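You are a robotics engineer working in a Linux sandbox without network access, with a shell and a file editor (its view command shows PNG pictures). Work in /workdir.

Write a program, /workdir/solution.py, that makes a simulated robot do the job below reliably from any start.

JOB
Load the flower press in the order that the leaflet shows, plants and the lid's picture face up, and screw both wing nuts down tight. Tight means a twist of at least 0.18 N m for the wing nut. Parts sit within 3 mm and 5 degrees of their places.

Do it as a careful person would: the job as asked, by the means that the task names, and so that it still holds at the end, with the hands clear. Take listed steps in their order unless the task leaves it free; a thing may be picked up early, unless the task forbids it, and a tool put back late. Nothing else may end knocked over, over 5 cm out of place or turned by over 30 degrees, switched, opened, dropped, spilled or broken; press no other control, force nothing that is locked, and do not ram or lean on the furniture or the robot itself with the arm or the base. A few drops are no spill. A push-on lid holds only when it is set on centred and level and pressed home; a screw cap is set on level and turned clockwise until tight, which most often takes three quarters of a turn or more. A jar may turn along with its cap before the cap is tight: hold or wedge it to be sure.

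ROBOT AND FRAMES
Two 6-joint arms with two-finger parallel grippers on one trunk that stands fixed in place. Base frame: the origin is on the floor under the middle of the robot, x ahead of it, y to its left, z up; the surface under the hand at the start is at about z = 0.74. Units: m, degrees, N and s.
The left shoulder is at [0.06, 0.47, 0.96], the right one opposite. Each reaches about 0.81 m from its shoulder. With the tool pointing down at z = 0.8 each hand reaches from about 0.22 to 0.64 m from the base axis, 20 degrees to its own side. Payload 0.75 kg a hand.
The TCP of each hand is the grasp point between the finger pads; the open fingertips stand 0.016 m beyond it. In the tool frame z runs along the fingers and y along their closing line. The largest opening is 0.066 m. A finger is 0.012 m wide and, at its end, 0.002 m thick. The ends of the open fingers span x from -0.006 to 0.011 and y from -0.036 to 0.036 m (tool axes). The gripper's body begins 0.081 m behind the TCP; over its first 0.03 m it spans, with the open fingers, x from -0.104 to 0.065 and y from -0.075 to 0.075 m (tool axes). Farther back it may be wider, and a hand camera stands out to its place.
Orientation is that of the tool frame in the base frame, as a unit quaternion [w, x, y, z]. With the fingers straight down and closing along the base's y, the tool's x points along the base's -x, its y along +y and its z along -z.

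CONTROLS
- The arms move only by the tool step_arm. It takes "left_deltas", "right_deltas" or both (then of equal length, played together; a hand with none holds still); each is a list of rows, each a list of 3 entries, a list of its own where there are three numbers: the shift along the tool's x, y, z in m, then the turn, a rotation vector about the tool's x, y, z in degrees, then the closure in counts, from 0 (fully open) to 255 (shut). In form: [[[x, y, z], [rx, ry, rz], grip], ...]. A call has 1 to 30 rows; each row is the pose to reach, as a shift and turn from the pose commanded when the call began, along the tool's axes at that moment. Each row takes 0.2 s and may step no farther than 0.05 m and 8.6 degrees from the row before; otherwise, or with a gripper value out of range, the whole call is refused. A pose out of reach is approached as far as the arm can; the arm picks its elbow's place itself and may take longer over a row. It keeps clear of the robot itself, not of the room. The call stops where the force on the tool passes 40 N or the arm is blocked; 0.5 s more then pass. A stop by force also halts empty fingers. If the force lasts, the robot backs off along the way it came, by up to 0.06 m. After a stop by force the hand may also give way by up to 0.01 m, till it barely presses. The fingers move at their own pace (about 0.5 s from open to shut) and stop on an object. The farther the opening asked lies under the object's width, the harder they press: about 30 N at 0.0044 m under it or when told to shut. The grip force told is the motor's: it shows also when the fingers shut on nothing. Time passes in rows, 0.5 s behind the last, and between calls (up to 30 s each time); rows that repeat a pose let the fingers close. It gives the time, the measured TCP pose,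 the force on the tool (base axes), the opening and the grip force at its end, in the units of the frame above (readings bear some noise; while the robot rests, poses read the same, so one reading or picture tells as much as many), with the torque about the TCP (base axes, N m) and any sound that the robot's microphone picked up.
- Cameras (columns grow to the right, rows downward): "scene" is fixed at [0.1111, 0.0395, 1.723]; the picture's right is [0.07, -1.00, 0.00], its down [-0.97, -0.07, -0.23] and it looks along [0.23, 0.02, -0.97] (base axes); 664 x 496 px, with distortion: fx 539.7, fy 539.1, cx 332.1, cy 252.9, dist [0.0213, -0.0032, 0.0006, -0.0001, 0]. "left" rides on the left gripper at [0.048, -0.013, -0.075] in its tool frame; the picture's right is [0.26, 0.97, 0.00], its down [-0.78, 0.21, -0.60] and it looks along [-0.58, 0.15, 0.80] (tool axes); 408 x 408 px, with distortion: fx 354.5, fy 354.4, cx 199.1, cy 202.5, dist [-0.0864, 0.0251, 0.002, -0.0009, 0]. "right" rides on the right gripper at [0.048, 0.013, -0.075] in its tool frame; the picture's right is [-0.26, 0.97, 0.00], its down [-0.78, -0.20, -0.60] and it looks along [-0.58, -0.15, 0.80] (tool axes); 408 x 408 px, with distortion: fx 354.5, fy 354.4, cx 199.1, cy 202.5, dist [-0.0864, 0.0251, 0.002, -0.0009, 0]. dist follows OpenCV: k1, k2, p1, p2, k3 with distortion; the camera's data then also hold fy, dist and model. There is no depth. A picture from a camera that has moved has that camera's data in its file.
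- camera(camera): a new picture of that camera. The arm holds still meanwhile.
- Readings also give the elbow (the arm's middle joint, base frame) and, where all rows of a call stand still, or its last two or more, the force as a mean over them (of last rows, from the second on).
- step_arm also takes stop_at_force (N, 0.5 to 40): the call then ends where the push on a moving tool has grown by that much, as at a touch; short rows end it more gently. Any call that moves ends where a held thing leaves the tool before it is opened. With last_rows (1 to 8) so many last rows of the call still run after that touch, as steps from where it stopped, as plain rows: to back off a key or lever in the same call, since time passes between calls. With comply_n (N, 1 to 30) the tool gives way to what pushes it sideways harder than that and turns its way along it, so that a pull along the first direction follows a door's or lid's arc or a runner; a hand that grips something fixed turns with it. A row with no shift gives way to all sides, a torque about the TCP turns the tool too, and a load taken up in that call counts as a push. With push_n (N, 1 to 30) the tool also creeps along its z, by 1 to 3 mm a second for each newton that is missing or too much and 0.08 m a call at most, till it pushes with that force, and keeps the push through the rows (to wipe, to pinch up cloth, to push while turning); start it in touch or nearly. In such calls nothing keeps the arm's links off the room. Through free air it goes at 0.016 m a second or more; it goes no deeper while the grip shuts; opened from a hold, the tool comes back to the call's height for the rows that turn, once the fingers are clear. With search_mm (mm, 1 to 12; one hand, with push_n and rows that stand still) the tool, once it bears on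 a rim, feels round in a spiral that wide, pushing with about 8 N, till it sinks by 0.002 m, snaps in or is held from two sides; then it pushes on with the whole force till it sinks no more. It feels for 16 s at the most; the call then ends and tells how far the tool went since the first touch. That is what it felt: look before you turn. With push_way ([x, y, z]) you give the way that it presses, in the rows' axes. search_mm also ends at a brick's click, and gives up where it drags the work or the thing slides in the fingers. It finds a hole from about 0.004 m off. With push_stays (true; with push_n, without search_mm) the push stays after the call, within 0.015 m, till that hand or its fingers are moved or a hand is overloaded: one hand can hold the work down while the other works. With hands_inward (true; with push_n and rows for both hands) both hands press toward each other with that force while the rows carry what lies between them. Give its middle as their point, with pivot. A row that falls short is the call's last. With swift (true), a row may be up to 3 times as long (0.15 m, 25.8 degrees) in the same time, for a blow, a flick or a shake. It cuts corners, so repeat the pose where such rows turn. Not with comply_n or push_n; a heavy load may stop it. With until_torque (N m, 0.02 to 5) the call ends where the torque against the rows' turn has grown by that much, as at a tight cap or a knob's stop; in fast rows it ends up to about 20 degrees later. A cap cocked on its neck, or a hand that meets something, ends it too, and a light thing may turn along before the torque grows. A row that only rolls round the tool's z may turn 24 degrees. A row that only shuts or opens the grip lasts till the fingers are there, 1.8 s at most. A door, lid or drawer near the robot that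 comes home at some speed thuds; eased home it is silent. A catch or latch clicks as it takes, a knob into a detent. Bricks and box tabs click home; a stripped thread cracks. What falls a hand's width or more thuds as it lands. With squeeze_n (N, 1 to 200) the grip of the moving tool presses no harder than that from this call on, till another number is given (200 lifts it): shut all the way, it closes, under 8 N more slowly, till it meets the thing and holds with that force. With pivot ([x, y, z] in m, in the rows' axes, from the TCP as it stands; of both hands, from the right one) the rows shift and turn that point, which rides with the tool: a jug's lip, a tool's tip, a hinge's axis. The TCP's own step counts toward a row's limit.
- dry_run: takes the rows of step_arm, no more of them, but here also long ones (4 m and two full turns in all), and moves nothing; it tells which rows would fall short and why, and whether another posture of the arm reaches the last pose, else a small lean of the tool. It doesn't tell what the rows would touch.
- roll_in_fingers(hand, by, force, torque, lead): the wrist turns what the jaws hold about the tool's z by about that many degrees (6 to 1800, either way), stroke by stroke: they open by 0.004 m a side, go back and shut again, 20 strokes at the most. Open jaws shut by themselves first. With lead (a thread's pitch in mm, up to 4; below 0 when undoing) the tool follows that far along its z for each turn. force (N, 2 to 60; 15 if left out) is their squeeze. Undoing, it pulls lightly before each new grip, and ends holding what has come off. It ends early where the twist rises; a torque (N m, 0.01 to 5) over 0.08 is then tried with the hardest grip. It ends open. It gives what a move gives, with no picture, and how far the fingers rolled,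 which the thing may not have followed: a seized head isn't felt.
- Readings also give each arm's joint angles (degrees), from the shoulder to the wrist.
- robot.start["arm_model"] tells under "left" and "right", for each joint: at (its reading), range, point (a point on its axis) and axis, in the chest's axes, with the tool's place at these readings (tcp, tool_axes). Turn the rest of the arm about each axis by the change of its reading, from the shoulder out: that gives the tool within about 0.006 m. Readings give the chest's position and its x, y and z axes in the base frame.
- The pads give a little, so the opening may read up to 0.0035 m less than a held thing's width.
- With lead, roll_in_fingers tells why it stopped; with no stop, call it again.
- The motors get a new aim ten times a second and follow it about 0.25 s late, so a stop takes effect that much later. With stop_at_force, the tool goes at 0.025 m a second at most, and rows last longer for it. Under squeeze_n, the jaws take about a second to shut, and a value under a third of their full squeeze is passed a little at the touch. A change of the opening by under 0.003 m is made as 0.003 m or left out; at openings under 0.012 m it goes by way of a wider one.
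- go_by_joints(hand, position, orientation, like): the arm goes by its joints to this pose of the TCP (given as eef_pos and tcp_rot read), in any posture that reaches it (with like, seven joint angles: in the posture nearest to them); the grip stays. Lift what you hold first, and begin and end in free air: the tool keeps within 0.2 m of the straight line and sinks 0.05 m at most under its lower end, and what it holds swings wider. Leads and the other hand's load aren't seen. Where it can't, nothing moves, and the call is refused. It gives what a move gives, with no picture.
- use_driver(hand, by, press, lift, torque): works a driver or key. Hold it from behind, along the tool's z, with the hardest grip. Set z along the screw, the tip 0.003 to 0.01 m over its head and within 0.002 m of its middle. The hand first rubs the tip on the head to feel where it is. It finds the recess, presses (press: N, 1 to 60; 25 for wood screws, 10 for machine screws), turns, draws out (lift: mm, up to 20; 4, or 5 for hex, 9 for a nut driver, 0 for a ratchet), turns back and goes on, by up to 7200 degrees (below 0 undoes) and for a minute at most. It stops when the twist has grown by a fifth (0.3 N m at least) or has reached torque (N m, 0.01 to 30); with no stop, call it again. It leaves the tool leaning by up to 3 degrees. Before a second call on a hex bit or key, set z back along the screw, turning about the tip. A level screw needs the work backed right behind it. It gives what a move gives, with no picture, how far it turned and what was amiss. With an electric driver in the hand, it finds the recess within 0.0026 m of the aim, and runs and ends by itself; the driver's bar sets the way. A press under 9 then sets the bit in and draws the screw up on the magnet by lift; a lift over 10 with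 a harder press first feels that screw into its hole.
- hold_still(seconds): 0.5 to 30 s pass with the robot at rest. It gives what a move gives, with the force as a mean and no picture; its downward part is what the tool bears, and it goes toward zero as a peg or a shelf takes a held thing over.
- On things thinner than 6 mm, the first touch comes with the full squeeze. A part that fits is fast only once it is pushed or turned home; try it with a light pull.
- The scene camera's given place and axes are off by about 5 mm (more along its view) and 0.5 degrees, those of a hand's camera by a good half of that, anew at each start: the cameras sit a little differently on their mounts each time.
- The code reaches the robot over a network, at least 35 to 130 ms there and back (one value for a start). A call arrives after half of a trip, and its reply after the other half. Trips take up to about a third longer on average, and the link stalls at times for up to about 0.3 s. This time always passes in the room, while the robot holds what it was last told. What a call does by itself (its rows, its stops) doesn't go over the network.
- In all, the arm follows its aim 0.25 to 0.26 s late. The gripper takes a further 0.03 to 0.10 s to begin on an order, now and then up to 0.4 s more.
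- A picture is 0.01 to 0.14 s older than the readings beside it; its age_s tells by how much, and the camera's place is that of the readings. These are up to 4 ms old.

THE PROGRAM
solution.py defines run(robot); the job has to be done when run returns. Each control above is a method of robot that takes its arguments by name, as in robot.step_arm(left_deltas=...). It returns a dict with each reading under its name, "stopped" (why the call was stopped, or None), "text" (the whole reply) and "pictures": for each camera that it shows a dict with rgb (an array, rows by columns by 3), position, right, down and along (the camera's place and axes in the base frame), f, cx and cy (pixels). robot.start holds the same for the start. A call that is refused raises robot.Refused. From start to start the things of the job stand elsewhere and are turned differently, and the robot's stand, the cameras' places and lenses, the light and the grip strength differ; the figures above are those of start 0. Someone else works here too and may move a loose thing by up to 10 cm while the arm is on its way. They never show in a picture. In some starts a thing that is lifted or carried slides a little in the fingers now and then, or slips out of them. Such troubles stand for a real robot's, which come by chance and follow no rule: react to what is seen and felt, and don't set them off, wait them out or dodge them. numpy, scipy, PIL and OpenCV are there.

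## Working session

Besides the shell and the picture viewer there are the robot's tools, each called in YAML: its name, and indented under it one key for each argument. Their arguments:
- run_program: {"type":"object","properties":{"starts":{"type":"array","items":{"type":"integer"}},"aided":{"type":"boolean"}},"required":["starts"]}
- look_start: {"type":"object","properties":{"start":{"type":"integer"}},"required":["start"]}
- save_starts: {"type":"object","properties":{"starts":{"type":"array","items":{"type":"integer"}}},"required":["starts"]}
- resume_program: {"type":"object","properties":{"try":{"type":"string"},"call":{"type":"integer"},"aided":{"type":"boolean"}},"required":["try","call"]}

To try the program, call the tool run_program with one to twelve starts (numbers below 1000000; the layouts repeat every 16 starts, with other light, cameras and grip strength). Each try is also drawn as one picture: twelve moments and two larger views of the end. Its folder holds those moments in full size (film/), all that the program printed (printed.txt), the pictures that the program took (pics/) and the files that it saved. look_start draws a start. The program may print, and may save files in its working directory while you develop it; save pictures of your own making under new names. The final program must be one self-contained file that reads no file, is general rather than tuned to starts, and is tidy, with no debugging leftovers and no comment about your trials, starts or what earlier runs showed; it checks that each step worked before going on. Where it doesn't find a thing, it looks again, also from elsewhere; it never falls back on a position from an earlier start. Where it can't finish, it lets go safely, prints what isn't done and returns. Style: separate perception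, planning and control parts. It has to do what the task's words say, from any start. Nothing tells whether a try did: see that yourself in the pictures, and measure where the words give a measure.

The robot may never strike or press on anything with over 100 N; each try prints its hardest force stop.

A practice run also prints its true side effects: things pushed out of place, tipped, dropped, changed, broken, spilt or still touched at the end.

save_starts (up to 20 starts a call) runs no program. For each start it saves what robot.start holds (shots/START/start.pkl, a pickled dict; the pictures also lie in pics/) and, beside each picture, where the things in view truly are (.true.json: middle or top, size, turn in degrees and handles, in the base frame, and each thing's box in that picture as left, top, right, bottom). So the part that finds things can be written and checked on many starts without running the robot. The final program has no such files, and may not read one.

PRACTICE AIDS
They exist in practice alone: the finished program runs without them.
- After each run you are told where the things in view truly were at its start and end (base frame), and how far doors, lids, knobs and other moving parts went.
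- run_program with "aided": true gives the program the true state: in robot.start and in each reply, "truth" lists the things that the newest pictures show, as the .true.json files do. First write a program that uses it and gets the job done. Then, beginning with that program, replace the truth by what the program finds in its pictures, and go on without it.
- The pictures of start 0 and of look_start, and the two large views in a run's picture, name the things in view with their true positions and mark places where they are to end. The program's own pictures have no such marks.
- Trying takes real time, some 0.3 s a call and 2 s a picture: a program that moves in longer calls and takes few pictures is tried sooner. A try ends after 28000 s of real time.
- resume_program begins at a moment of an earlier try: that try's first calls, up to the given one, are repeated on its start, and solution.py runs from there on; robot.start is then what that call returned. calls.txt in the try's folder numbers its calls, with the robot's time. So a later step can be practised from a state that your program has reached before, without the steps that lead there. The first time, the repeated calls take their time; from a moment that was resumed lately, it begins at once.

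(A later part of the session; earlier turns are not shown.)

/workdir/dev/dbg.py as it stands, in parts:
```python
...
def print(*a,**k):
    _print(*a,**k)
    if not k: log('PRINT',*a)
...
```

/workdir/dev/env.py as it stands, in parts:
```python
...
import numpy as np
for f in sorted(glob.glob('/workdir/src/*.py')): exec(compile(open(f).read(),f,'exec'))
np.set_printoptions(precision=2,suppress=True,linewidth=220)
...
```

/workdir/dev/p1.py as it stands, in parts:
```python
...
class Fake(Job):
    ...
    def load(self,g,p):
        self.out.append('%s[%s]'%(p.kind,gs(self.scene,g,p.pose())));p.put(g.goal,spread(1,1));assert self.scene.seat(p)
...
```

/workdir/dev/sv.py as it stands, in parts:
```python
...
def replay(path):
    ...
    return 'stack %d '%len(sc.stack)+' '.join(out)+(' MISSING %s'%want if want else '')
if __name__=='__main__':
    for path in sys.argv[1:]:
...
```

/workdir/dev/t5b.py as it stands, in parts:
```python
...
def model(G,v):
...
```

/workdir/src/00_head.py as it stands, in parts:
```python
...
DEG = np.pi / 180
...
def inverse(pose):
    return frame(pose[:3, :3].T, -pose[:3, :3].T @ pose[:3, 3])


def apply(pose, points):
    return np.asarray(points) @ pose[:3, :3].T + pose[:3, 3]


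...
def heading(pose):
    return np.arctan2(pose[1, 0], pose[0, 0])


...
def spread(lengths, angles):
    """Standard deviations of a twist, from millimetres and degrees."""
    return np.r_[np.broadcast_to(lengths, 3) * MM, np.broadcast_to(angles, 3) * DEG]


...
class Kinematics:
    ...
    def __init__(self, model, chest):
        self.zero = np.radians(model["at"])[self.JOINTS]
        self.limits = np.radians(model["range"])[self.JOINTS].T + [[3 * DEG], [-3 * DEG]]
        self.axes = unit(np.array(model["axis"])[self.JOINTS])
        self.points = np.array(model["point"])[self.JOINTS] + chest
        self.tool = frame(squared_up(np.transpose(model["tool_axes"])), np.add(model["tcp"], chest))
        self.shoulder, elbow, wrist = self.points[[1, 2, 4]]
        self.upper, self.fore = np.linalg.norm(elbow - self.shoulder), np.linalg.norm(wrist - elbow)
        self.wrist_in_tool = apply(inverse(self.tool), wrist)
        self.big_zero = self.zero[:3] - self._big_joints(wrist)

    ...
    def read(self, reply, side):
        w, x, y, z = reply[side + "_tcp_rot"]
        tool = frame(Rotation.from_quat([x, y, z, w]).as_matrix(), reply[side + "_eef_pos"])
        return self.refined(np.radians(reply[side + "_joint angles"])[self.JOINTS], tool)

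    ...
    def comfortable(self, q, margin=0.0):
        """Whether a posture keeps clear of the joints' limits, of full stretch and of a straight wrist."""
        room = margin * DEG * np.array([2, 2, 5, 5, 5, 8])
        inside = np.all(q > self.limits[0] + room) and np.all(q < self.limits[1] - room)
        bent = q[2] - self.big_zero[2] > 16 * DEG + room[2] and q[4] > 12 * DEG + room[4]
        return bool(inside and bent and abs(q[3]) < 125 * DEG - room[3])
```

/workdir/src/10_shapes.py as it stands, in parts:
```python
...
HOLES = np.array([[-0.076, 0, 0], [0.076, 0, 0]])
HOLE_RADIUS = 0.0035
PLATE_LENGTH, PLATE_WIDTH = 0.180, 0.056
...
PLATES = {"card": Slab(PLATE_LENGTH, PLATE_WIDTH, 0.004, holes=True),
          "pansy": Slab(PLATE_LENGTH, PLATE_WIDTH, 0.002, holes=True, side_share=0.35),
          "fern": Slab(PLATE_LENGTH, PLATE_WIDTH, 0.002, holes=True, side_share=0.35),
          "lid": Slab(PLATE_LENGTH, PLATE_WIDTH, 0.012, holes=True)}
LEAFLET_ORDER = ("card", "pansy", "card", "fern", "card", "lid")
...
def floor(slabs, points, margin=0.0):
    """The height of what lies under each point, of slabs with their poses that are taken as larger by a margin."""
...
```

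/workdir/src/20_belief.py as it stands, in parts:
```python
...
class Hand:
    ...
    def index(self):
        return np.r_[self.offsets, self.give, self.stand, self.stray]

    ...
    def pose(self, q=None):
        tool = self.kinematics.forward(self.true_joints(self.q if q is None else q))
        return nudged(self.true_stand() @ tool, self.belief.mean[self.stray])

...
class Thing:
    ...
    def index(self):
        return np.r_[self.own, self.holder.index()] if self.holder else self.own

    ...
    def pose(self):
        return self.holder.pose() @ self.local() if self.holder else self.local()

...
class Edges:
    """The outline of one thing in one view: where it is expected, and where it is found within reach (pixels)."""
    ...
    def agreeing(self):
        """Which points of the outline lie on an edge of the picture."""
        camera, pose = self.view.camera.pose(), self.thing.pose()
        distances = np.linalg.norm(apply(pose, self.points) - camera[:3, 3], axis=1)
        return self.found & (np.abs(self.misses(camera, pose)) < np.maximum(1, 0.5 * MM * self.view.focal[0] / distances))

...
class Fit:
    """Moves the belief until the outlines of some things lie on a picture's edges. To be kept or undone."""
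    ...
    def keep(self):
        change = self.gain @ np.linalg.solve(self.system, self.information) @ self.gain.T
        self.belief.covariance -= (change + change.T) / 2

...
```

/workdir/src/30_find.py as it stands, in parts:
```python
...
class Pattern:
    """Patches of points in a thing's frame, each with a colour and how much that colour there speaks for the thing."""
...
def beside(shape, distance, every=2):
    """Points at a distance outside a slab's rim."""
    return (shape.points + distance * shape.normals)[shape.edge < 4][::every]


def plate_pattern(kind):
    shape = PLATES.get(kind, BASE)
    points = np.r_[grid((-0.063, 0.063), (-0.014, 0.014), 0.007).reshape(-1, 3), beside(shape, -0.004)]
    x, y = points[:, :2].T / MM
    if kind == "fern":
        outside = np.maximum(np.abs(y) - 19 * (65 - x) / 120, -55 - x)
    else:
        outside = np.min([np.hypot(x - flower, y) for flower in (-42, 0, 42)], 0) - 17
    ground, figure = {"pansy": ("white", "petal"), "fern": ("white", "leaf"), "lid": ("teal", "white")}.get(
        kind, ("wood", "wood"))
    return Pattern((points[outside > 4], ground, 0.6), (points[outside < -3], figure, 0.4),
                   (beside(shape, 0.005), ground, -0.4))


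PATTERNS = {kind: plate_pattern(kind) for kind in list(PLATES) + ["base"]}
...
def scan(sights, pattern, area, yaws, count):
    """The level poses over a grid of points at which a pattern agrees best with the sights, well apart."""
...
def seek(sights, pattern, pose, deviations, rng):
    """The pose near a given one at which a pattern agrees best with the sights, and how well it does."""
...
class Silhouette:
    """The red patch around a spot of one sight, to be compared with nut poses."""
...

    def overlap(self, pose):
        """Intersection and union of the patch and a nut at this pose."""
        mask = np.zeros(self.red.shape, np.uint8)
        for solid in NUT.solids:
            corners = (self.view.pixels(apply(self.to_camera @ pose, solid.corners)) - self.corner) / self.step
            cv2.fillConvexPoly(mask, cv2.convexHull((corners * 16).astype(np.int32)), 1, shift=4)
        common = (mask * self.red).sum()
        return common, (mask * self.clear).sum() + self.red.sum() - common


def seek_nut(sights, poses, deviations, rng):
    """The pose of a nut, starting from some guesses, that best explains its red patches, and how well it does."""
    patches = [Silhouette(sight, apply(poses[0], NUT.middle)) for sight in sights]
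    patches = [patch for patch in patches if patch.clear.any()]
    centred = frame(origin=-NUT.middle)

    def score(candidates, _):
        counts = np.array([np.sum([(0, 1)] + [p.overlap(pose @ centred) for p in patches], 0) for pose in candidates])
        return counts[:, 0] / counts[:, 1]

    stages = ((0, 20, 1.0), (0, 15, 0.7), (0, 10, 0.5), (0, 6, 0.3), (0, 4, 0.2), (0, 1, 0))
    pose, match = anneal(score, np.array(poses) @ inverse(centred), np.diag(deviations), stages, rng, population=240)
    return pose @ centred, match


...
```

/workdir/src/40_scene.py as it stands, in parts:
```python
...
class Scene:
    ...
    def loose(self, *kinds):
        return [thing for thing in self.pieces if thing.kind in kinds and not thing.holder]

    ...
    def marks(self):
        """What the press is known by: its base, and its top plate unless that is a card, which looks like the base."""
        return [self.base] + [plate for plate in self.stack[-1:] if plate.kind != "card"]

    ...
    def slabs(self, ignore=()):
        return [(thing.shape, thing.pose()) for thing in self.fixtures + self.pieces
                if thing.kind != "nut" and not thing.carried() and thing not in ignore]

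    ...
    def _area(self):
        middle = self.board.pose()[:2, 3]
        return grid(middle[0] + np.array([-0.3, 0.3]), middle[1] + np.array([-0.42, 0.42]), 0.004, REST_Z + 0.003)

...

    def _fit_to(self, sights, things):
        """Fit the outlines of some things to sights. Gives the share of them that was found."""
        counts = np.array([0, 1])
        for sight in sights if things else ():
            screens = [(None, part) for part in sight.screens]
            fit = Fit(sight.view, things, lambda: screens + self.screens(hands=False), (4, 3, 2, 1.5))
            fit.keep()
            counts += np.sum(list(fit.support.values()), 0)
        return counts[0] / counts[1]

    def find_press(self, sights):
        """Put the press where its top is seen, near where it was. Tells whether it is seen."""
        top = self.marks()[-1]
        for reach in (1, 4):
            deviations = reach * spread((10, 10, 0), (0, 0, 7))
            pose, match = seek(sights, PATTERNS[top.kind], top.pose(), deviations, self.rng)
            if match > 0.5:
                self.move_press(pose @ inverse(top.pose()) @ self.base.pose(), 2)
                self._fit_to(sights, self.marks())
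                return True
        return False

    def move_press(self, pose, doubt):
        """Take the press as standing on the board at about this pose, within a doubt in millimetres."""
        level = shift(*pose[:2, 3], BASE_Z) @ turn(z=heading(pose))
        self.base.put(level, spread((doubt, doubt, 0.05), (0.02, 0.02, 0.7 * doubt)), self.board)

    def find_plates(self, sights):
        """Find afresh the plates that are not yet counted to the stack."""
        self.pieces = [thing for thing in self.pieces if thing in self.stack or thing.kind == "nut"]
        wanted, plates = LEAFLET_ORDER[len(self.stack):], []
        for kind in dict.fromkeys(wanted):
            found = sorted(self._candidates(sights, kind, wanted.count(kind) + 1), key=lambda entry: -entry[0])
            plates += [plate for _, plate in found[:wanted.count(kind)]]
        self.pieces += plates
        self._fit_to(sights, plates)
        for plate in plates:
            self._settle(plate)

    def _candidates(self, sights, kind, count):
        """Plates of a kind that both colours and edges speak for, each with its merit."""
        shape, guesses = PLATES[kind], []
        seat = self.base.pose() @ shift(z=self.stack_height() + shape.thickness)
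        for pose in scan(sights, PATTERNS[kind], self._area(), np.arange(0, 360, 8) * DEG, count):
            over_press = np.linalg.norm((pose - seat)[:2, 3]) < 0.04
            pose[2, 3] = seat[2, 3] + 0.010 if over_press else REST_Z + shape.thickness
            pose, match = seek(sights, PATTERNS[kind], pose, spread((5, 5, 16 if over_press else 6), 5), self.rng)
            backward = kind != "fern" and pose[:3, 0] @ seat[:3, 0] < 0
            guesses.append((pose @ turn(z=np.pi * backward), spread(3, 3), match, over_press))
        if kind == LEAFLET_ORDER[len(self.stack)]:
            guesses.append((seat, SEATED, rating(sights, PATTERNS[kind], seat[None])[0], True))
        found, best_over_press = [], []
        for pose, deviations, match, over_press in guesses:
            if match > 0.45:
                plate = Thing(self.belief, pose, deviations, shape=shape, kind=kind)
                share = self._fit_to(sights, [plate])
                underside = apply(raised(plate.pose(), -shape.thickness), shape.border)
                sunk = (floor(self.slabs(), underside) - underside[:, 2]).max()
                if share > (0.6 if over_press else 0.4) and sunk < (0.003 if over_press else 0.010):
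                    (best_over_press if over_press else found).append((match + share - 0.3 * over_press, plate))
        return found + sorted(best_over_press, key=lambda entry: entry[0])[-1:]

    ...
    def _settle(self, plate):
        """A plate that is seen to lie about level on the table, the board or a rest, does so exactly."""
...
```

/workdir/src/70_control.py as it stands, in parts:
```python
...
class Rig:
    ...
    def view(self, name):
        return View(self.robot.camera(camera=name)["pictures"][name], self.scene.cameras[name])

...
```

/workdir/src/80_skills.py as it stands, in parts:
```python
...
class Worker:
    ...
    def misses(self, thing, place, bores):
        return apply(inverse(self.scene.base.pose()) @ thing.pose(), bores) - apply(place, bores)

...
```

View /workdir/view/m.png

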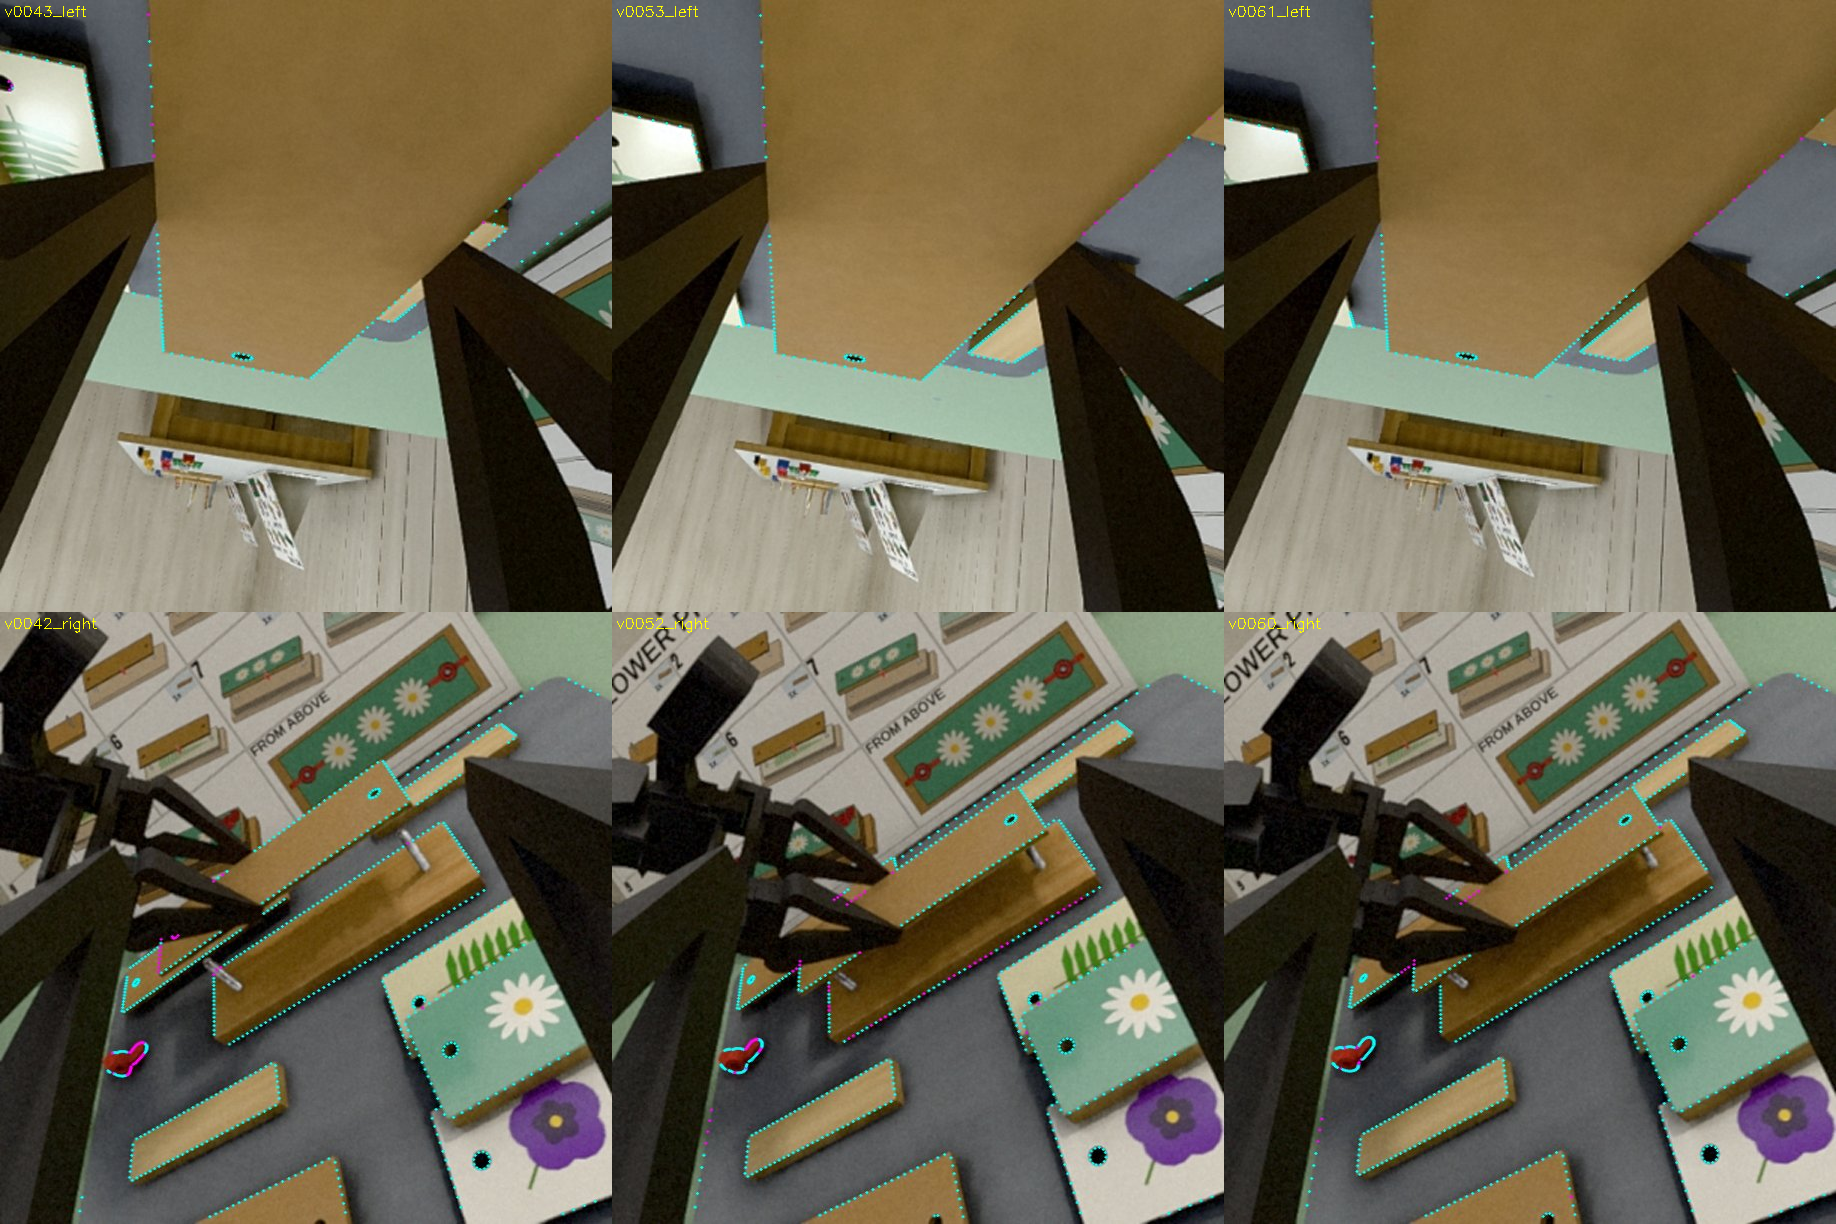

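```bash
cd /workdir; cat > dev/t1.py <<'EOF'
exec(open('/workdir/dev/sv.py').read().split("if __name__")[0])
R={}
for s in (1,2,6):
    sc,sights,T=replay('/workdir/runs/033_start%d/survey0000.pkl'%s);sc.find_plates(sights)
    for si in sights:
        for p in sc.loose(*PLATES):
            e=Edges(si.view,p,si.screens,2)
            for h in (4,5):
                m=(e.edge==h)&e.found
                if m.sum()>=11:
                    d=np.linalg.norm(apply(p.pose(),e.points[m]).mean(0)-si.view.camera.pose()[:3,3])
                    R.setdefault(p.kind,[]).append((d,e.misses(si.view.camera.pose(),p.pose())[m].mean()*d/si.view.focal[0]*1000))
for k,v in R.items():
    v=np.array(v);print(k,len(v),[ (lo,round(np.median(v[(v[:,0]>lo)&(v[:,0]<lo+.08),1]),2)) for lo in (.18,.26,.34) if ((v[:,0]>lo)&(v[:,0]<lo+.08)).any()])
EOF
python3 dev/t1.py; python3 - <<'EOF'
import json
T=json.load(open('/workdir/shots/0/pics/000_scene.true.json'))['things']
for t in T: print(t)
EOF
```

```text
card 61 [(0.18, np.float64(0.07)), (0.26, np.float64(-0.16)), (0.34, np.float64(-0.11))]
pansy 12 [(0.26, np.float64(-0.33)), (0.34, np.float64(-0.04))]
fern 27 [(0.26, np.float64(-0.25)), (0.34, np.float64(-0.15))]
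lid 18 [(0.26, np.float64(-0.13)), (0.34, np.float64(-0.22))]
{'name': 'flower press base', 'centre': [0.455, 0.105, 0.769], 'size': [0.2, 0.064, 0.046], 'yaw': -90.0, 'tilt': 0, 'foot_top_z': [0.746, 0.792], 'box': [259, 174, 367, 212]}
{'name': 'corrugated card', 'centre': [0.28, 0.22, 0.757], 'size': [0.18, 0.056, 0.004], 'yaw': -89.0, 'tilt': 0, 'foot_top_z': [0.755, 0.759], 'box': [192, 259, 293, 295]}
{'name': 'pansy blotter', 'centre': [0.28, -0.01, 0.756], 'size': [0.18, 0.056, 0.002], 'yaw': -91.0, 'tilt': 0, 'foot_top_z': [0.755, 0.757], 'box': [318, 267, 419, 305]}
{'name': 'corrugated card', 'centre': [0.368, 0.22, 0.757], 'size': [0.18, 0.056, 0.004], 'yaw': -91.0, 'tilt': 0, 'foot_top_z': [0.755, 0.759], 'box': [198, 212, 298, 250]}
{'name': 'fern blotter', 'centre': [0.368, -0.01, 0.756], 'size': [0.18, 0.056, 0.002], 'yaw': -89.0, 'tilt': 0, 'foot_top_z': [0.755, 0.757], 'box': [322, 223, 420, 256]}
{'name': 'corrugated card', 'centre': [0.54, 0.22, 0.757], 'size': [0.18, 0.056, 0.004], 'yaw': -88.0, 'tilt': 0, 'foot_top_z': [0.755, 0.759], 'box': [212, 132, 305, 161]}
{'name': 'flower press lid', 'centre': [0.332, 0.013, 0.763], 'size': [0.18, 0.056, 0.012], 'yaw': 58.0, 'tilt': 0, 'foot_top_z': [0.757, 0.769], 'box': [309, 217, 407, 297]}
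{'name': 'wing nut', 'centre': [0.458, 0.309, 0.753], 'size': [0.04, 0.016, 0.021], 'yaw': -91.0, 'tilt': 96, 'foot_top_z': [0.74, 0.766], 'box': [196, 184, 217, 190]}
{'name': 'wing nut', 'centre': [0.544, -0.11, 0.753], 'size': [0.04, 0.016, 0.021], 'yaw': 91.0, 'tilt': 118, 'foot_top_z': [0.741, 0.765], 'box': [417, 150, 438, 162]}
{'name': 'flower press board', 'centre': [0.405, 0.105, 0.747], 'size': [0.47, 0.36, 0.015], 'yaw': -90.0, 'tilt': 0, 'foot_top_z': [0.74, 0.755], 'box': [177, 126, 438, 321]}
{'name': 'flower press leaflet', 'centre': [0.69, 0.105, 0.873], 'size': [0.42, 0.193, 0.265], 'yaw': -90.0, 'tilt': 0, 'foot_top_z': [0.74, 1.005], 'box': [195, 0, 451, 133]}
```

```bash
cd /workdir; grep -v " pic " runs/033_start2/log.txt | cut -c1-170 | awk '$1>=345 && $1<=440'; awk '$1>=395 && $1<=414' runs/033_start2/moves.txt | cut -c1-200
```

```text
 350  686    FIND_PRESS 
 350  686    -> True
 350  686  => base@[508  56 758] t0 lid@[600 -63 767] t0 nut@[418 309 749] t96 nut@[ 494 -196  747] t88
 350  686    vs lid[1 1 0] y0 t0/0 nut[-3 -1  1] y5 t96/96 nut[1 0 0] y2 t88/96
 350  686  LOAD grip(right w56 lean40 x45 c6.2)->[508  56 786] t0 lean40 lid@[600 -63 767] t0
 350  686    TAKE lid@[600 -63 767] t0 grip(right w56 lean40 x45 c6.2)->[508  56 786] t0 lean40
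 355  709        vs lid[1 1 0] y0 t0/0
 357  712        vs lid[1 1 0] y-0 t0/0
 367  721        vs lid[ 1  1 -1] y0 t0/1
 367  721    HOLD_OVER_BOLTS lid@[600 -64 804] t0 grip(right w56 lean40 x45 c6.2)->[508  56 786] t0 lean40 [ 0.  0. 46.] 
 372  735        vs base[0 1 0] y-0 t0/0 lid[0 1 0] y1 t1/1
 384  760        vs lid[0 0 0] y-0 t0/0
 384  760      miss [ 0.2  0.1  3.2  0.2 -0.   3.5]
 384  760    miss [ 0.2  0.1  3.2  0.2 -0.   3.5]
 387  763      vs lid[0 0 0] y1 t0/0 base[0 1 0] y0 t0/0
 387  763    miss [-1.1  3.3  0.4 -1.1  1.7 -0.2]
 388  765    HOLD_OVER_BOLTS lid@[508  56 803] t0 grip(right w56 lean40 x45 c6.2)->[508  56 786] t0 lean40 [ 0.  -0.9 46. ] 
 390  765        vs base[0 1 0] y0 t0/0 lid[0 0 0] y1 t1/0
 404  790      _SEARCH lid@[505  55 807] t0 [505.4  55.1 807.4] 
 404  790      -> False
 404  790        vs lid[ 0  1 10] y0 t0/7
 404  790      !! the lid is not where it was
 404  790    !! the lid is not where it was
 404  790  PRINT Trying again, as the lid is not where it was
 404  790  RECOVER
 413  809  SURVEY
 437  885    FIND_PRESS 
 437  885    -> False
 437  885  => base@[506  55 758] t0 nut@[418 309 747] t89 nut@[ 495 -195  747] t88
 437  885    vs nut[-2 -1  0] y4 t89/96 nut[2 1 1] y4 t88/96
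 437  885  PRINT Trying again, as the lid is not to be seen
 437  885  RECOVER
395 r n3 q [ 39.6  54.4  57.   39.1  49.  -71.4] cmd-q [-0.3 -1.1  0.5  0.3 -0.5 -0.1] F [-2.1, -0.7, -0.5] gap 55.4 
396 r n11 q [ 39.5  55.   57.   39.9  47.7 -72.5] cmd-q [-0.2 -0.1  0.8  0.5 -0.6 -0.6] F [0.0, 0.1, -0.3] gap 55.4 
397 r n11 q [ 39.6  55.2  56.8  39.8  47.8 -72.4] cmd-q [-0.3 -0.2  0.9  0.7 -0.6 -0.7] F [-0.7, -0.5, 0.8] gap 55.4 
398 r n3 q [ 39.5  55.2  56.8  39.   48.8 -71.6] cmd-q [-0.2 -1.9  0.8  0.2 -0.5  0.1] F [2.4, 2.2, -2.9] gap 55.4 
399 r n11 q [ 39.6  55.1  56.8  39.8  47.7 -72.4] cmd-q [-0.3 -0.3  1.1  0.5 -0.8 -0.6] F [0.1, 0.3, 1.0] gap 55.1 
400 r n3 q [ 39.6  55.   56.8  38.7  48.7 -71.1] cmd-q [-0.3 -1.9  1.   0.3 -0.5 -0.3] F [1.2, 3.7, -1.6] gap 55.1 
401 r n11 q [ 39.6  55.   57.   39.3  47.6 -72.1] cmd-q [-0.3 -0.3  1.1  0.8 -0.8 -0.8] F [-0.6, -0.6, -0.6] gap 55.1 
402 r n11 q [ 39.6  55.   56.8  39.2  47.8 -71.9] cmd-q [-0.2 -0.3  1.   0.7 -0.8 -0.7] F [0.1, 1.0, 0.1] gap 55.1 
405 l n3 q [ 16.7  39.3 112.4 107.7  74.9 -25.2] cmd-q [-0.3 -0.   0.2 -0.7 -0.3 -0.3] F [-0.4, 0.0, 0.7] gap 65.6 
406 l n8 q [ 16.7  31.2 113.7 105.8  73.  -18.6] cmd-q [-0.4 -1.1  0.5 -0.7 -0.4  0.1] F [1.8, -0.7, -1.9] gap 65.6 
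407 l n3 q [ 16.7  31.2 113.7 105.8  73.1 -18.6] cmd-q [-0.4 -1.1  0.5 -0.7 -0.4  0.1] F [2.5, -0.1, -2.6] gap 65.6 
408 r n8 q [ 39.6  51.3  55.5  36.4  52.6 -67.5] cmd-q [ 0.  -2.1 -0.3  0.5 -0.2  0.1] F [0.9, 0.3, -3.6] gap 55.1 
409 r n9 q [ 24.5  60.6  45.1  40.5  61.6 -81. ] cmd-q [-0.6 -0.4  0.7  0.4 -0.6 -1.2] F [-5.4, -1.6, -0.5] gap 55.1 
410 r n13 q [ 23.6  64.1  45.3  42.1  58.1 -84.5] cmd-q [ 0.1  0.1  0.8 -0.2 -0.4 -1. ] F [-3.2, -2.5, 3.8] gap 55.6 
411 r n3 q [ 23.6  64.   45.5  42.2  57.9 -84.3] cmd-q [ 0.1  0.1  0.6 -0.2 -0.1 -1.2] F [4.0, 0.9, 0.1] gap 65.9 
412 r n8 q [ 23.7  59.8  44.8  39.8  62.5 -80.6] cmd-q [ 0.4 -2.2  1.1  0.  -1.  -0.4] F [1.5, -0.8, -2.1] gap 65.9 
413 r n3 q [ 23.7  59.7  44.8  39.8  62.4 -80.5] cmd-q [ 0.3 -2.2  1.2  0.1 -0.9 -0.4] F [2.6, 1.1, -1.5] gap 65.9 
414 l n24 q [ 84.1 -14.3 120.6   9.9  77.1   0.3] cmd-q [ 0.2 -0.4  0.3  0.4  0.3 -0.2] F [0.6, -2.0, -0.4] gap 65.6 
```

```bash
cd /workdir; cp -r src src_033; python3 - <<'EOF'
import re
def sub(path, old, new, count=1):
    s=open(path).read()
    assert s.count(old)>=1, (path, old[:60])
    assert count!=1 or s.count(old)==1, (path, old[:60], s.count(old))
    open(path,'w').write(s.replace(old,new))
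H='src/00_head.py'
sub(H,'''self.limits = np.radians(model["range"])[self.JOINTS].T + [[3 * DEG], [-3 * DEG]]''',
      '''self.limits = np.radians(model["range"])[self.JOINTS].T + np.outer([1, -1], [3, 1, 3, 3, 3, 3]) * DEG''')
sub(H,'np.array([2, 2, 5, 5, 5, 8])','np.array([2, 1, 5, 5, 5, 8])')
sub('src/10_shapes.py','HOLE_RADIUS = 0.0035','HOLE_RADIUS = 0.0037')

# ---- perception
F='src/30_find.py'
sub(F,'''    return Pattern((points[outside > 4], ground, 0.6), (points[outside < -3], figure, 0.4),
                   (beside(shape, 0.005), ground, -0.4))''',
'''    return Pattern((points[outside > 4], ground, 0.6), (points[outside < -3], figure, 0.4), (points, "board", -0.6),
                   (beside(shape, 0.005), ground, -0.4))''')
sub(F,'''    patches = [patch for patch in patches if patch.clear.any()]
''','''    patches = sorted((patch for patch in patches if patch.clear.any()), key=Silhouette.worth)[-4:]
''')
sub(F,'''    def overlap(self, pose):''','''    def worth(self):
        """How much of the nut this sight shows, and how finely."""
        return self.red.sum() * self.step

    def overlap(self, pose):''')

S='src/40_scene.py'
s=open(S).read()
a=s.index('    def _fit_to(self'); b=s.index('    def move_press(')
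s=s[:a]+'''    def _fit_to(self, sights, things):
        """Fit the outlines of some slabs to sights. Gives the share of them that was found, the ends counting half."""
        counts = np.array([[0, 1], [0, 1]])
        for sight in sights if things else ():
            screens = [(None, part) for part in sight.screens]
            fit = Fit(sight.view, things, lambda: screens + self.screens(hands=False), (4, 3, 2, 1.5))
            fit.keep()
            for edges in fit.edges:
                long = np.isin(edges.edge, (1, 3))
                counts += [(fit.agreeing[edges.thing][part].sum(), part.sum()) for part in (long, ~long)]
        return np.mean(counts[:, 0] / counts[:, 1])

    def find_press(self, sights):
        """Put the press where its outline fits the sights best. Tells whether it is seen."""
        def state():
            return self.belief.mean.copy(), self.belief.covariance.copy(), self.base.anchor

        before, best = state(), (0.55, state(), False)
        for pose in self._press_guesses(sights):
            self.move_press(pose, 2)
            best = max(best, (self._fit_to(sights, self.marks()), state(), True), key=lambda entry: entry[0])
            self.belief.mean, self.belief.covariance, self.base.anchor = copy.deepcopy(before)
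            if best[0] > 0.8:
                break
        _, (self.belief.mean, self.belief.covariance, self.base.anchor), seen = best
        return seen

    def _press_guesses(self, sights):
        """Poses that the press may have: the one it had, then those that the colours of its top speak for."""
        was, top = self.base.pose(), self.marks()[-1]
        pattern, start = PATTERNS[top.kind], top.pose()
        yield was
        for reach in (1, 4):
            yield seek(sights, pattern, start, reach * spread((10, 10, 0), (0, 0, 7)), self.rng)[0] @ inverse(start) @ was
        for pose in scan(sights, pattern, self._area(), heading(start) + np.arange(-88, 89, 8) * DEG, 4):
            pose[2, 3] = start[2, 3]
            yield seek(sights, pattern, pose, spread((8, 8, 0), (0, 0, 5)), self.rng)[0] @ inverse(start) @ was

'''+s[b:]
old=s[s.index('        wanted, plates = LEAFLET_ORDER[len(self.stack):], []'):s.index('    def _candidates(')]
s=s.replace(old,'''        wanted = LEAFLET_ORDER[len(self.stack):]
        for kind in dict.fromkeys(reversed(wanted)):
            found = sorted(self._candidates(sights, kind, wanted.count(kind) + 1), key=lambda entry: -entry[0])
            self.pieces += [plate for _, plate in found[:wanted.count(kind)]]
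        self._fit_to(sights, self.loose(*PLATES))
        for plate in self.loose(*PLATES):
            self._settle(plate)

''')
open(S,'w').write(s)
EOF
export OMP_NUM_THREADS=1 OPENBLAS_NUM_THREADS=1
cat >> dev/sv.py <<'EOF'
EOF
sed -i 's/^if __name__==.__main__.:/_f=Scene._fit_to\ndef _ft(self,sights,things):\n    r=_f(self,sights,things)\n    if os.environ.get("V"): print("   ",[t.kind for t in things],(things[0].pose()[:3,3]*1000).round() if things else "","%.2f"%r)\n    return r\nScene._fit_to=_ft\n&/' dev/sv.py
(V=1 python3 dev/sv.py runs/033_start{5,8}/survey0000.pkl runs/033_start8/survey0087.pkl runs/033_start5/survey0211.pkl > /tmp/a.txt 2>&1 &
V=1 python3 dev/sv.py runs/033_start4/survey0{171,831}.pkl runs/033_start2/survey0{328,413}.pkl runs/033_start1/survey0260.pkl > /tmp/b.txt 2>&1; wait); cat /tmp/a.txt /tmp/b.txt
```

```text
    ['base'] [458. 163. 758.] 0.90
    ['lid'] [372. -23. 767.] 0.91
    ['card'] [542. 279. 759.] 0.96
    ['card'] [369. 278. 759.] 0.97
    ['card'] [282. 277. 759.] 0.96
    ['card'] [457. 172. 757.] 0.00
    ['card'] [459. 163. 762.] 0.32
    ['pansy'] [283.  47. 757.] 0.99
    ['lid', 'card', 'card', 'card', 'pansy'] [372. -23. 767.] 0.96
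ns/033_start5/survey0000 True stack 0 base lid card card card pansy nut nut MISSING ['fern'] 7+8+11s
    ['base'] [507. 118. 758.] 0.93
    ['lid'] [ 379. -106.  762.] 0.94
    ['card'] [592. 233. 759.] 0.98
    ['card'] [332. 232. 759.] 0.98
    ['card'] [420. 232. 759.] 0.98
    ['card'] [507. 127. 758.] 0.51
    ['card'] [509. 117. 762.] 0.36
    ['fern'] [420.   1. 766.] 1.00
    ['pansy'] [332.   1. 766.] 0.99
    ['lid', 'card', 'card', 'card', 'pansy'] [ 379. -106.  762.] 0.98
ns/033_start8/survey0000 True stack 0 base lid card card card pansy nut nut MISSING ['fern'] 7+8+11s
    ['base'] [506. 118. 758.] 0.98
    ['lid'] [ 379. -105.  762.] 0.92
    ['card'] [592. 233. 759.] 0.98
    ['card'] [332. 233. 759.] 0.98
    ['card'] [506. 116. 764.] 0.77
    ['fern'] [420.   2. 766.] 0.99
    ['pansy'] [332.   2. 766.] 1.00
    ['lid', 'card', 'card', 'pansy'] [ 379. -105.  762.] 0.97
ns/033_start8/survey0087 True stack 1 base lid card card pansy nut nut MISSING ['fern'] 3+7+11s
    ['base'] [457. 164. 758.] 0.99
    ['lid'] [284.  47. 767.] 0.93
    ['card'] [281. 277. 759.] 0.96
    ['card'] [457. 163. 764.] 0.00
    ['fern'] [373.  48. 757.] 1.00
    ['lid', 'card', 'fern'] [284.  47. 767.] 0.97
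ns/033_start5/survey0211 True stack 3 base lid card fern nut nut 3+5+11s
    ['base'] [545.  52. 758.] 0.97
    ['lid'] [425. -73. 769.] 0.90
    ['card'] [635. 167. 759.] 0.98
    ['card'] [375. 165. 759.] 0.99
    ['card'] [464. 164. 759.] 0.99
    ['card'] [548.  61. 755.] 0.81
    ['card'] [547.  53. 762.] 0.43
    ['fern'] [464. -65. 757.] 0.99
    ['pansy'] [376. -65. 757.] 0.99
    ['lid', 'card', 'card', 'card'] [425. -73. 769.] 0.97
ns/033_start4/survey0171 True stack 0 base lid card card card nut nut MISSING ['pansy', 'fern'] 3+8+11s
    ['base'] [521.  60. 758.] 0.95
    ['lid'] [426. -73. 769.] 0.93
    ['card'] [635. 167. 759.] 0.97
    ['card'] [375. 165. 759.] 0.99
    ['card'] [522.  59. 764.] 0.53
    ['pansy'] [377. -65. 757.] 1.00
    ['lid', 'card', 'card'] [426. -72. 769.] 0.96
ns/033_start4/survey0831 True stack 1 base lid card card nut nut MISSING ['pansy', 'fern'] 3+8+12s
    ['base'] [508.  56. 758.] 0.99
    ['lid'] [600. -63. 767.] 0.96
    ['lid'] [600. -63. 767.] 0.95
ns/033_start2/survey0328 True stack 5 base lid nut nut 2+2+11s
    ['base'] [506.  55. 758.] 0.00
    ['base'] [542.  17. 758.] 0.01
    ['base'] [557. -79. 758.] 0.30
    ['base'] [557. -79. 758.] 0.30
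    ['base'] [588. -85. 758.] 0.11
    ['base'] [ 562. -108.  758.] 0.07
    ['base'] [590. -72. 758.] 0.16
    []  0.00
ns/033_start2/survey0413 False stack 5 **base[-60 105  -7] y30 t0/6** nut nut MISSING ['lid'] 4+5+11s
    ['base'] [497. 149. 758.] 0.98
    ['lid'] [583.  34. 767.] 0.98
    ['lid'] [583.  34. 767.] 0.97
ns/033_start1/survey0260 True stack 5 base lid nut nut 3+2+5s
```

```bash
cd /workdir; cat > dev/ed.py <<'EOF'
def sub(path, old, new, count=1):
    s=open(path).read()
    assert s.count(old)>=1, (path, old[:60])
    assert count!=1 or s.count(old)==1, (path, old[:60], s.count(old))
    open(path,'w').write(s.replace(old,new))
def between(path, start, end, new):
    s=open(path).read();a=s.index(start);b=s.index(end,a) if end else len(s)
    open(path,'w').write(s[:a]+new+s[b:])
H,SH,B,F,S,P,PP,PN,C,K,J=['/workdir/src/'+n+'.py' for n in '00_head 10_shapes 20_belief 30_find 40_scene 50_plan 55_plan_plates 57_plan_nuts 70_control 80_skills 90_job'.split()]
EOF
python3 - <<'EOF'
exec(open('/workdir/dev/ed.py').read())
sub(S,'sunk = (floor(self.slabs(), underside) - underside[:, 2]).max()','sunk = (floor(self.slabs(self.loose(*PLATES)), underside) - underside[:, 2]).max()')
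sub(S,'''            if match > 0.45:
                plate = Thing''','''            if match > 0.45 and not (over_press and kind == self.top().kind):
                plate = Thing''')
sub(S,'''        """Find afresh the plates that are not yet counted to the stack."""''','''        """Find afresh the plates that are not yet counted to the stack; first the lid, which may cover others."""''')
EOF
export OMP_NUM_THREADS=1 OPENBLAS_NUM_THREADS=1
(python3 dev/sv.py $(ls runs/033_start*/survey0000.pkl) runs/033_start8/survey0{087,118,145}.pkl runs/033_start5/survey0211.pkl > /tmp/a.txt 2>&1 &
python3 dev/sv.py runs/033_start4/survey0{171,242,422,575,743,831,861,888}.pkl runs/033_start2/survey0328.pkl runs/033_start1/survey0260.pkl > /tmp/b.txt 2>&1; wait); cat /tmp/a.txt /tmp/b.txt
```

```text
ns/033_start1/survey0000 True stack 0 base lid card card card fern pansy nut nut 8+8+11s
ns/033_start2/survey0000 True stack 0 base lid card card card fern pansy nut nut 8+8+11s
ns/033_start4/survey0000 True stack 0 base lid card card card fern pansy nut nut 7+8+10s
ns/033_start5/survey0000 True stack 0 base lid card card card pansy nut nut MISSING ['fern'] 7+8+11s
ns/033_start6/survey0000 True stack 0 base lid card card card fern pansy nut nut 8+8+11s
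ns/033_start8/survey0000 True stack 0 base lid card card card fern pansy nut nut 7+8+11s
ns/033_start8/survey0087 True stack 1 base lid card card fern pansy nut nut 3+8+11s
ns/033_start8/survey0118 True stack 1 base lid card card fern pansy nut nut 4+7+11s
ns/033_start8/survey0145 True stack 1 base lid card card fern pansy nut nut 3+6+10s
ns/033_start5/survey0211 True stack 3 base lid card fern nut nut 3+4+11s
ns/033_start4/survey0171 True stack 0 base lid card card card fern pansy nut nut 3+8+11s
ns/033_start4/survey0242 True stack 0 base lid card card card fern pansy nut nut 5+10+11s
ns/033_start4/survey0422 True stack 0 base lid card card card fern pansy nut nut 3+9+11s
ns/033_start4/survey0575 True stack 0 base lid card card card fern pansy nut nut 5+10+11s
ns/033_start4/survey0743 True stack 0 base lid card card card fern pansy nut nut 3+9+11s
ns/033_start4/survey0831 True stack 1 base lid card card pansy nut nut MISSING ['fern'] 3+7+11s
ns/033_start4/survey0861 True stack 1 base lid card card pansy nut nut MISSING ['fern'] 3+7+11s
ns/033_start4/survey0888 True stack 1 base lid card card fern pansy nut nut 3+8+11s
ns/033_start2/survey0328 True stack 5 base lid nut nut 3+2+10s
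ns/033_start1/survey0260 True stack 5 base lid nut nut 2+2+5s
```

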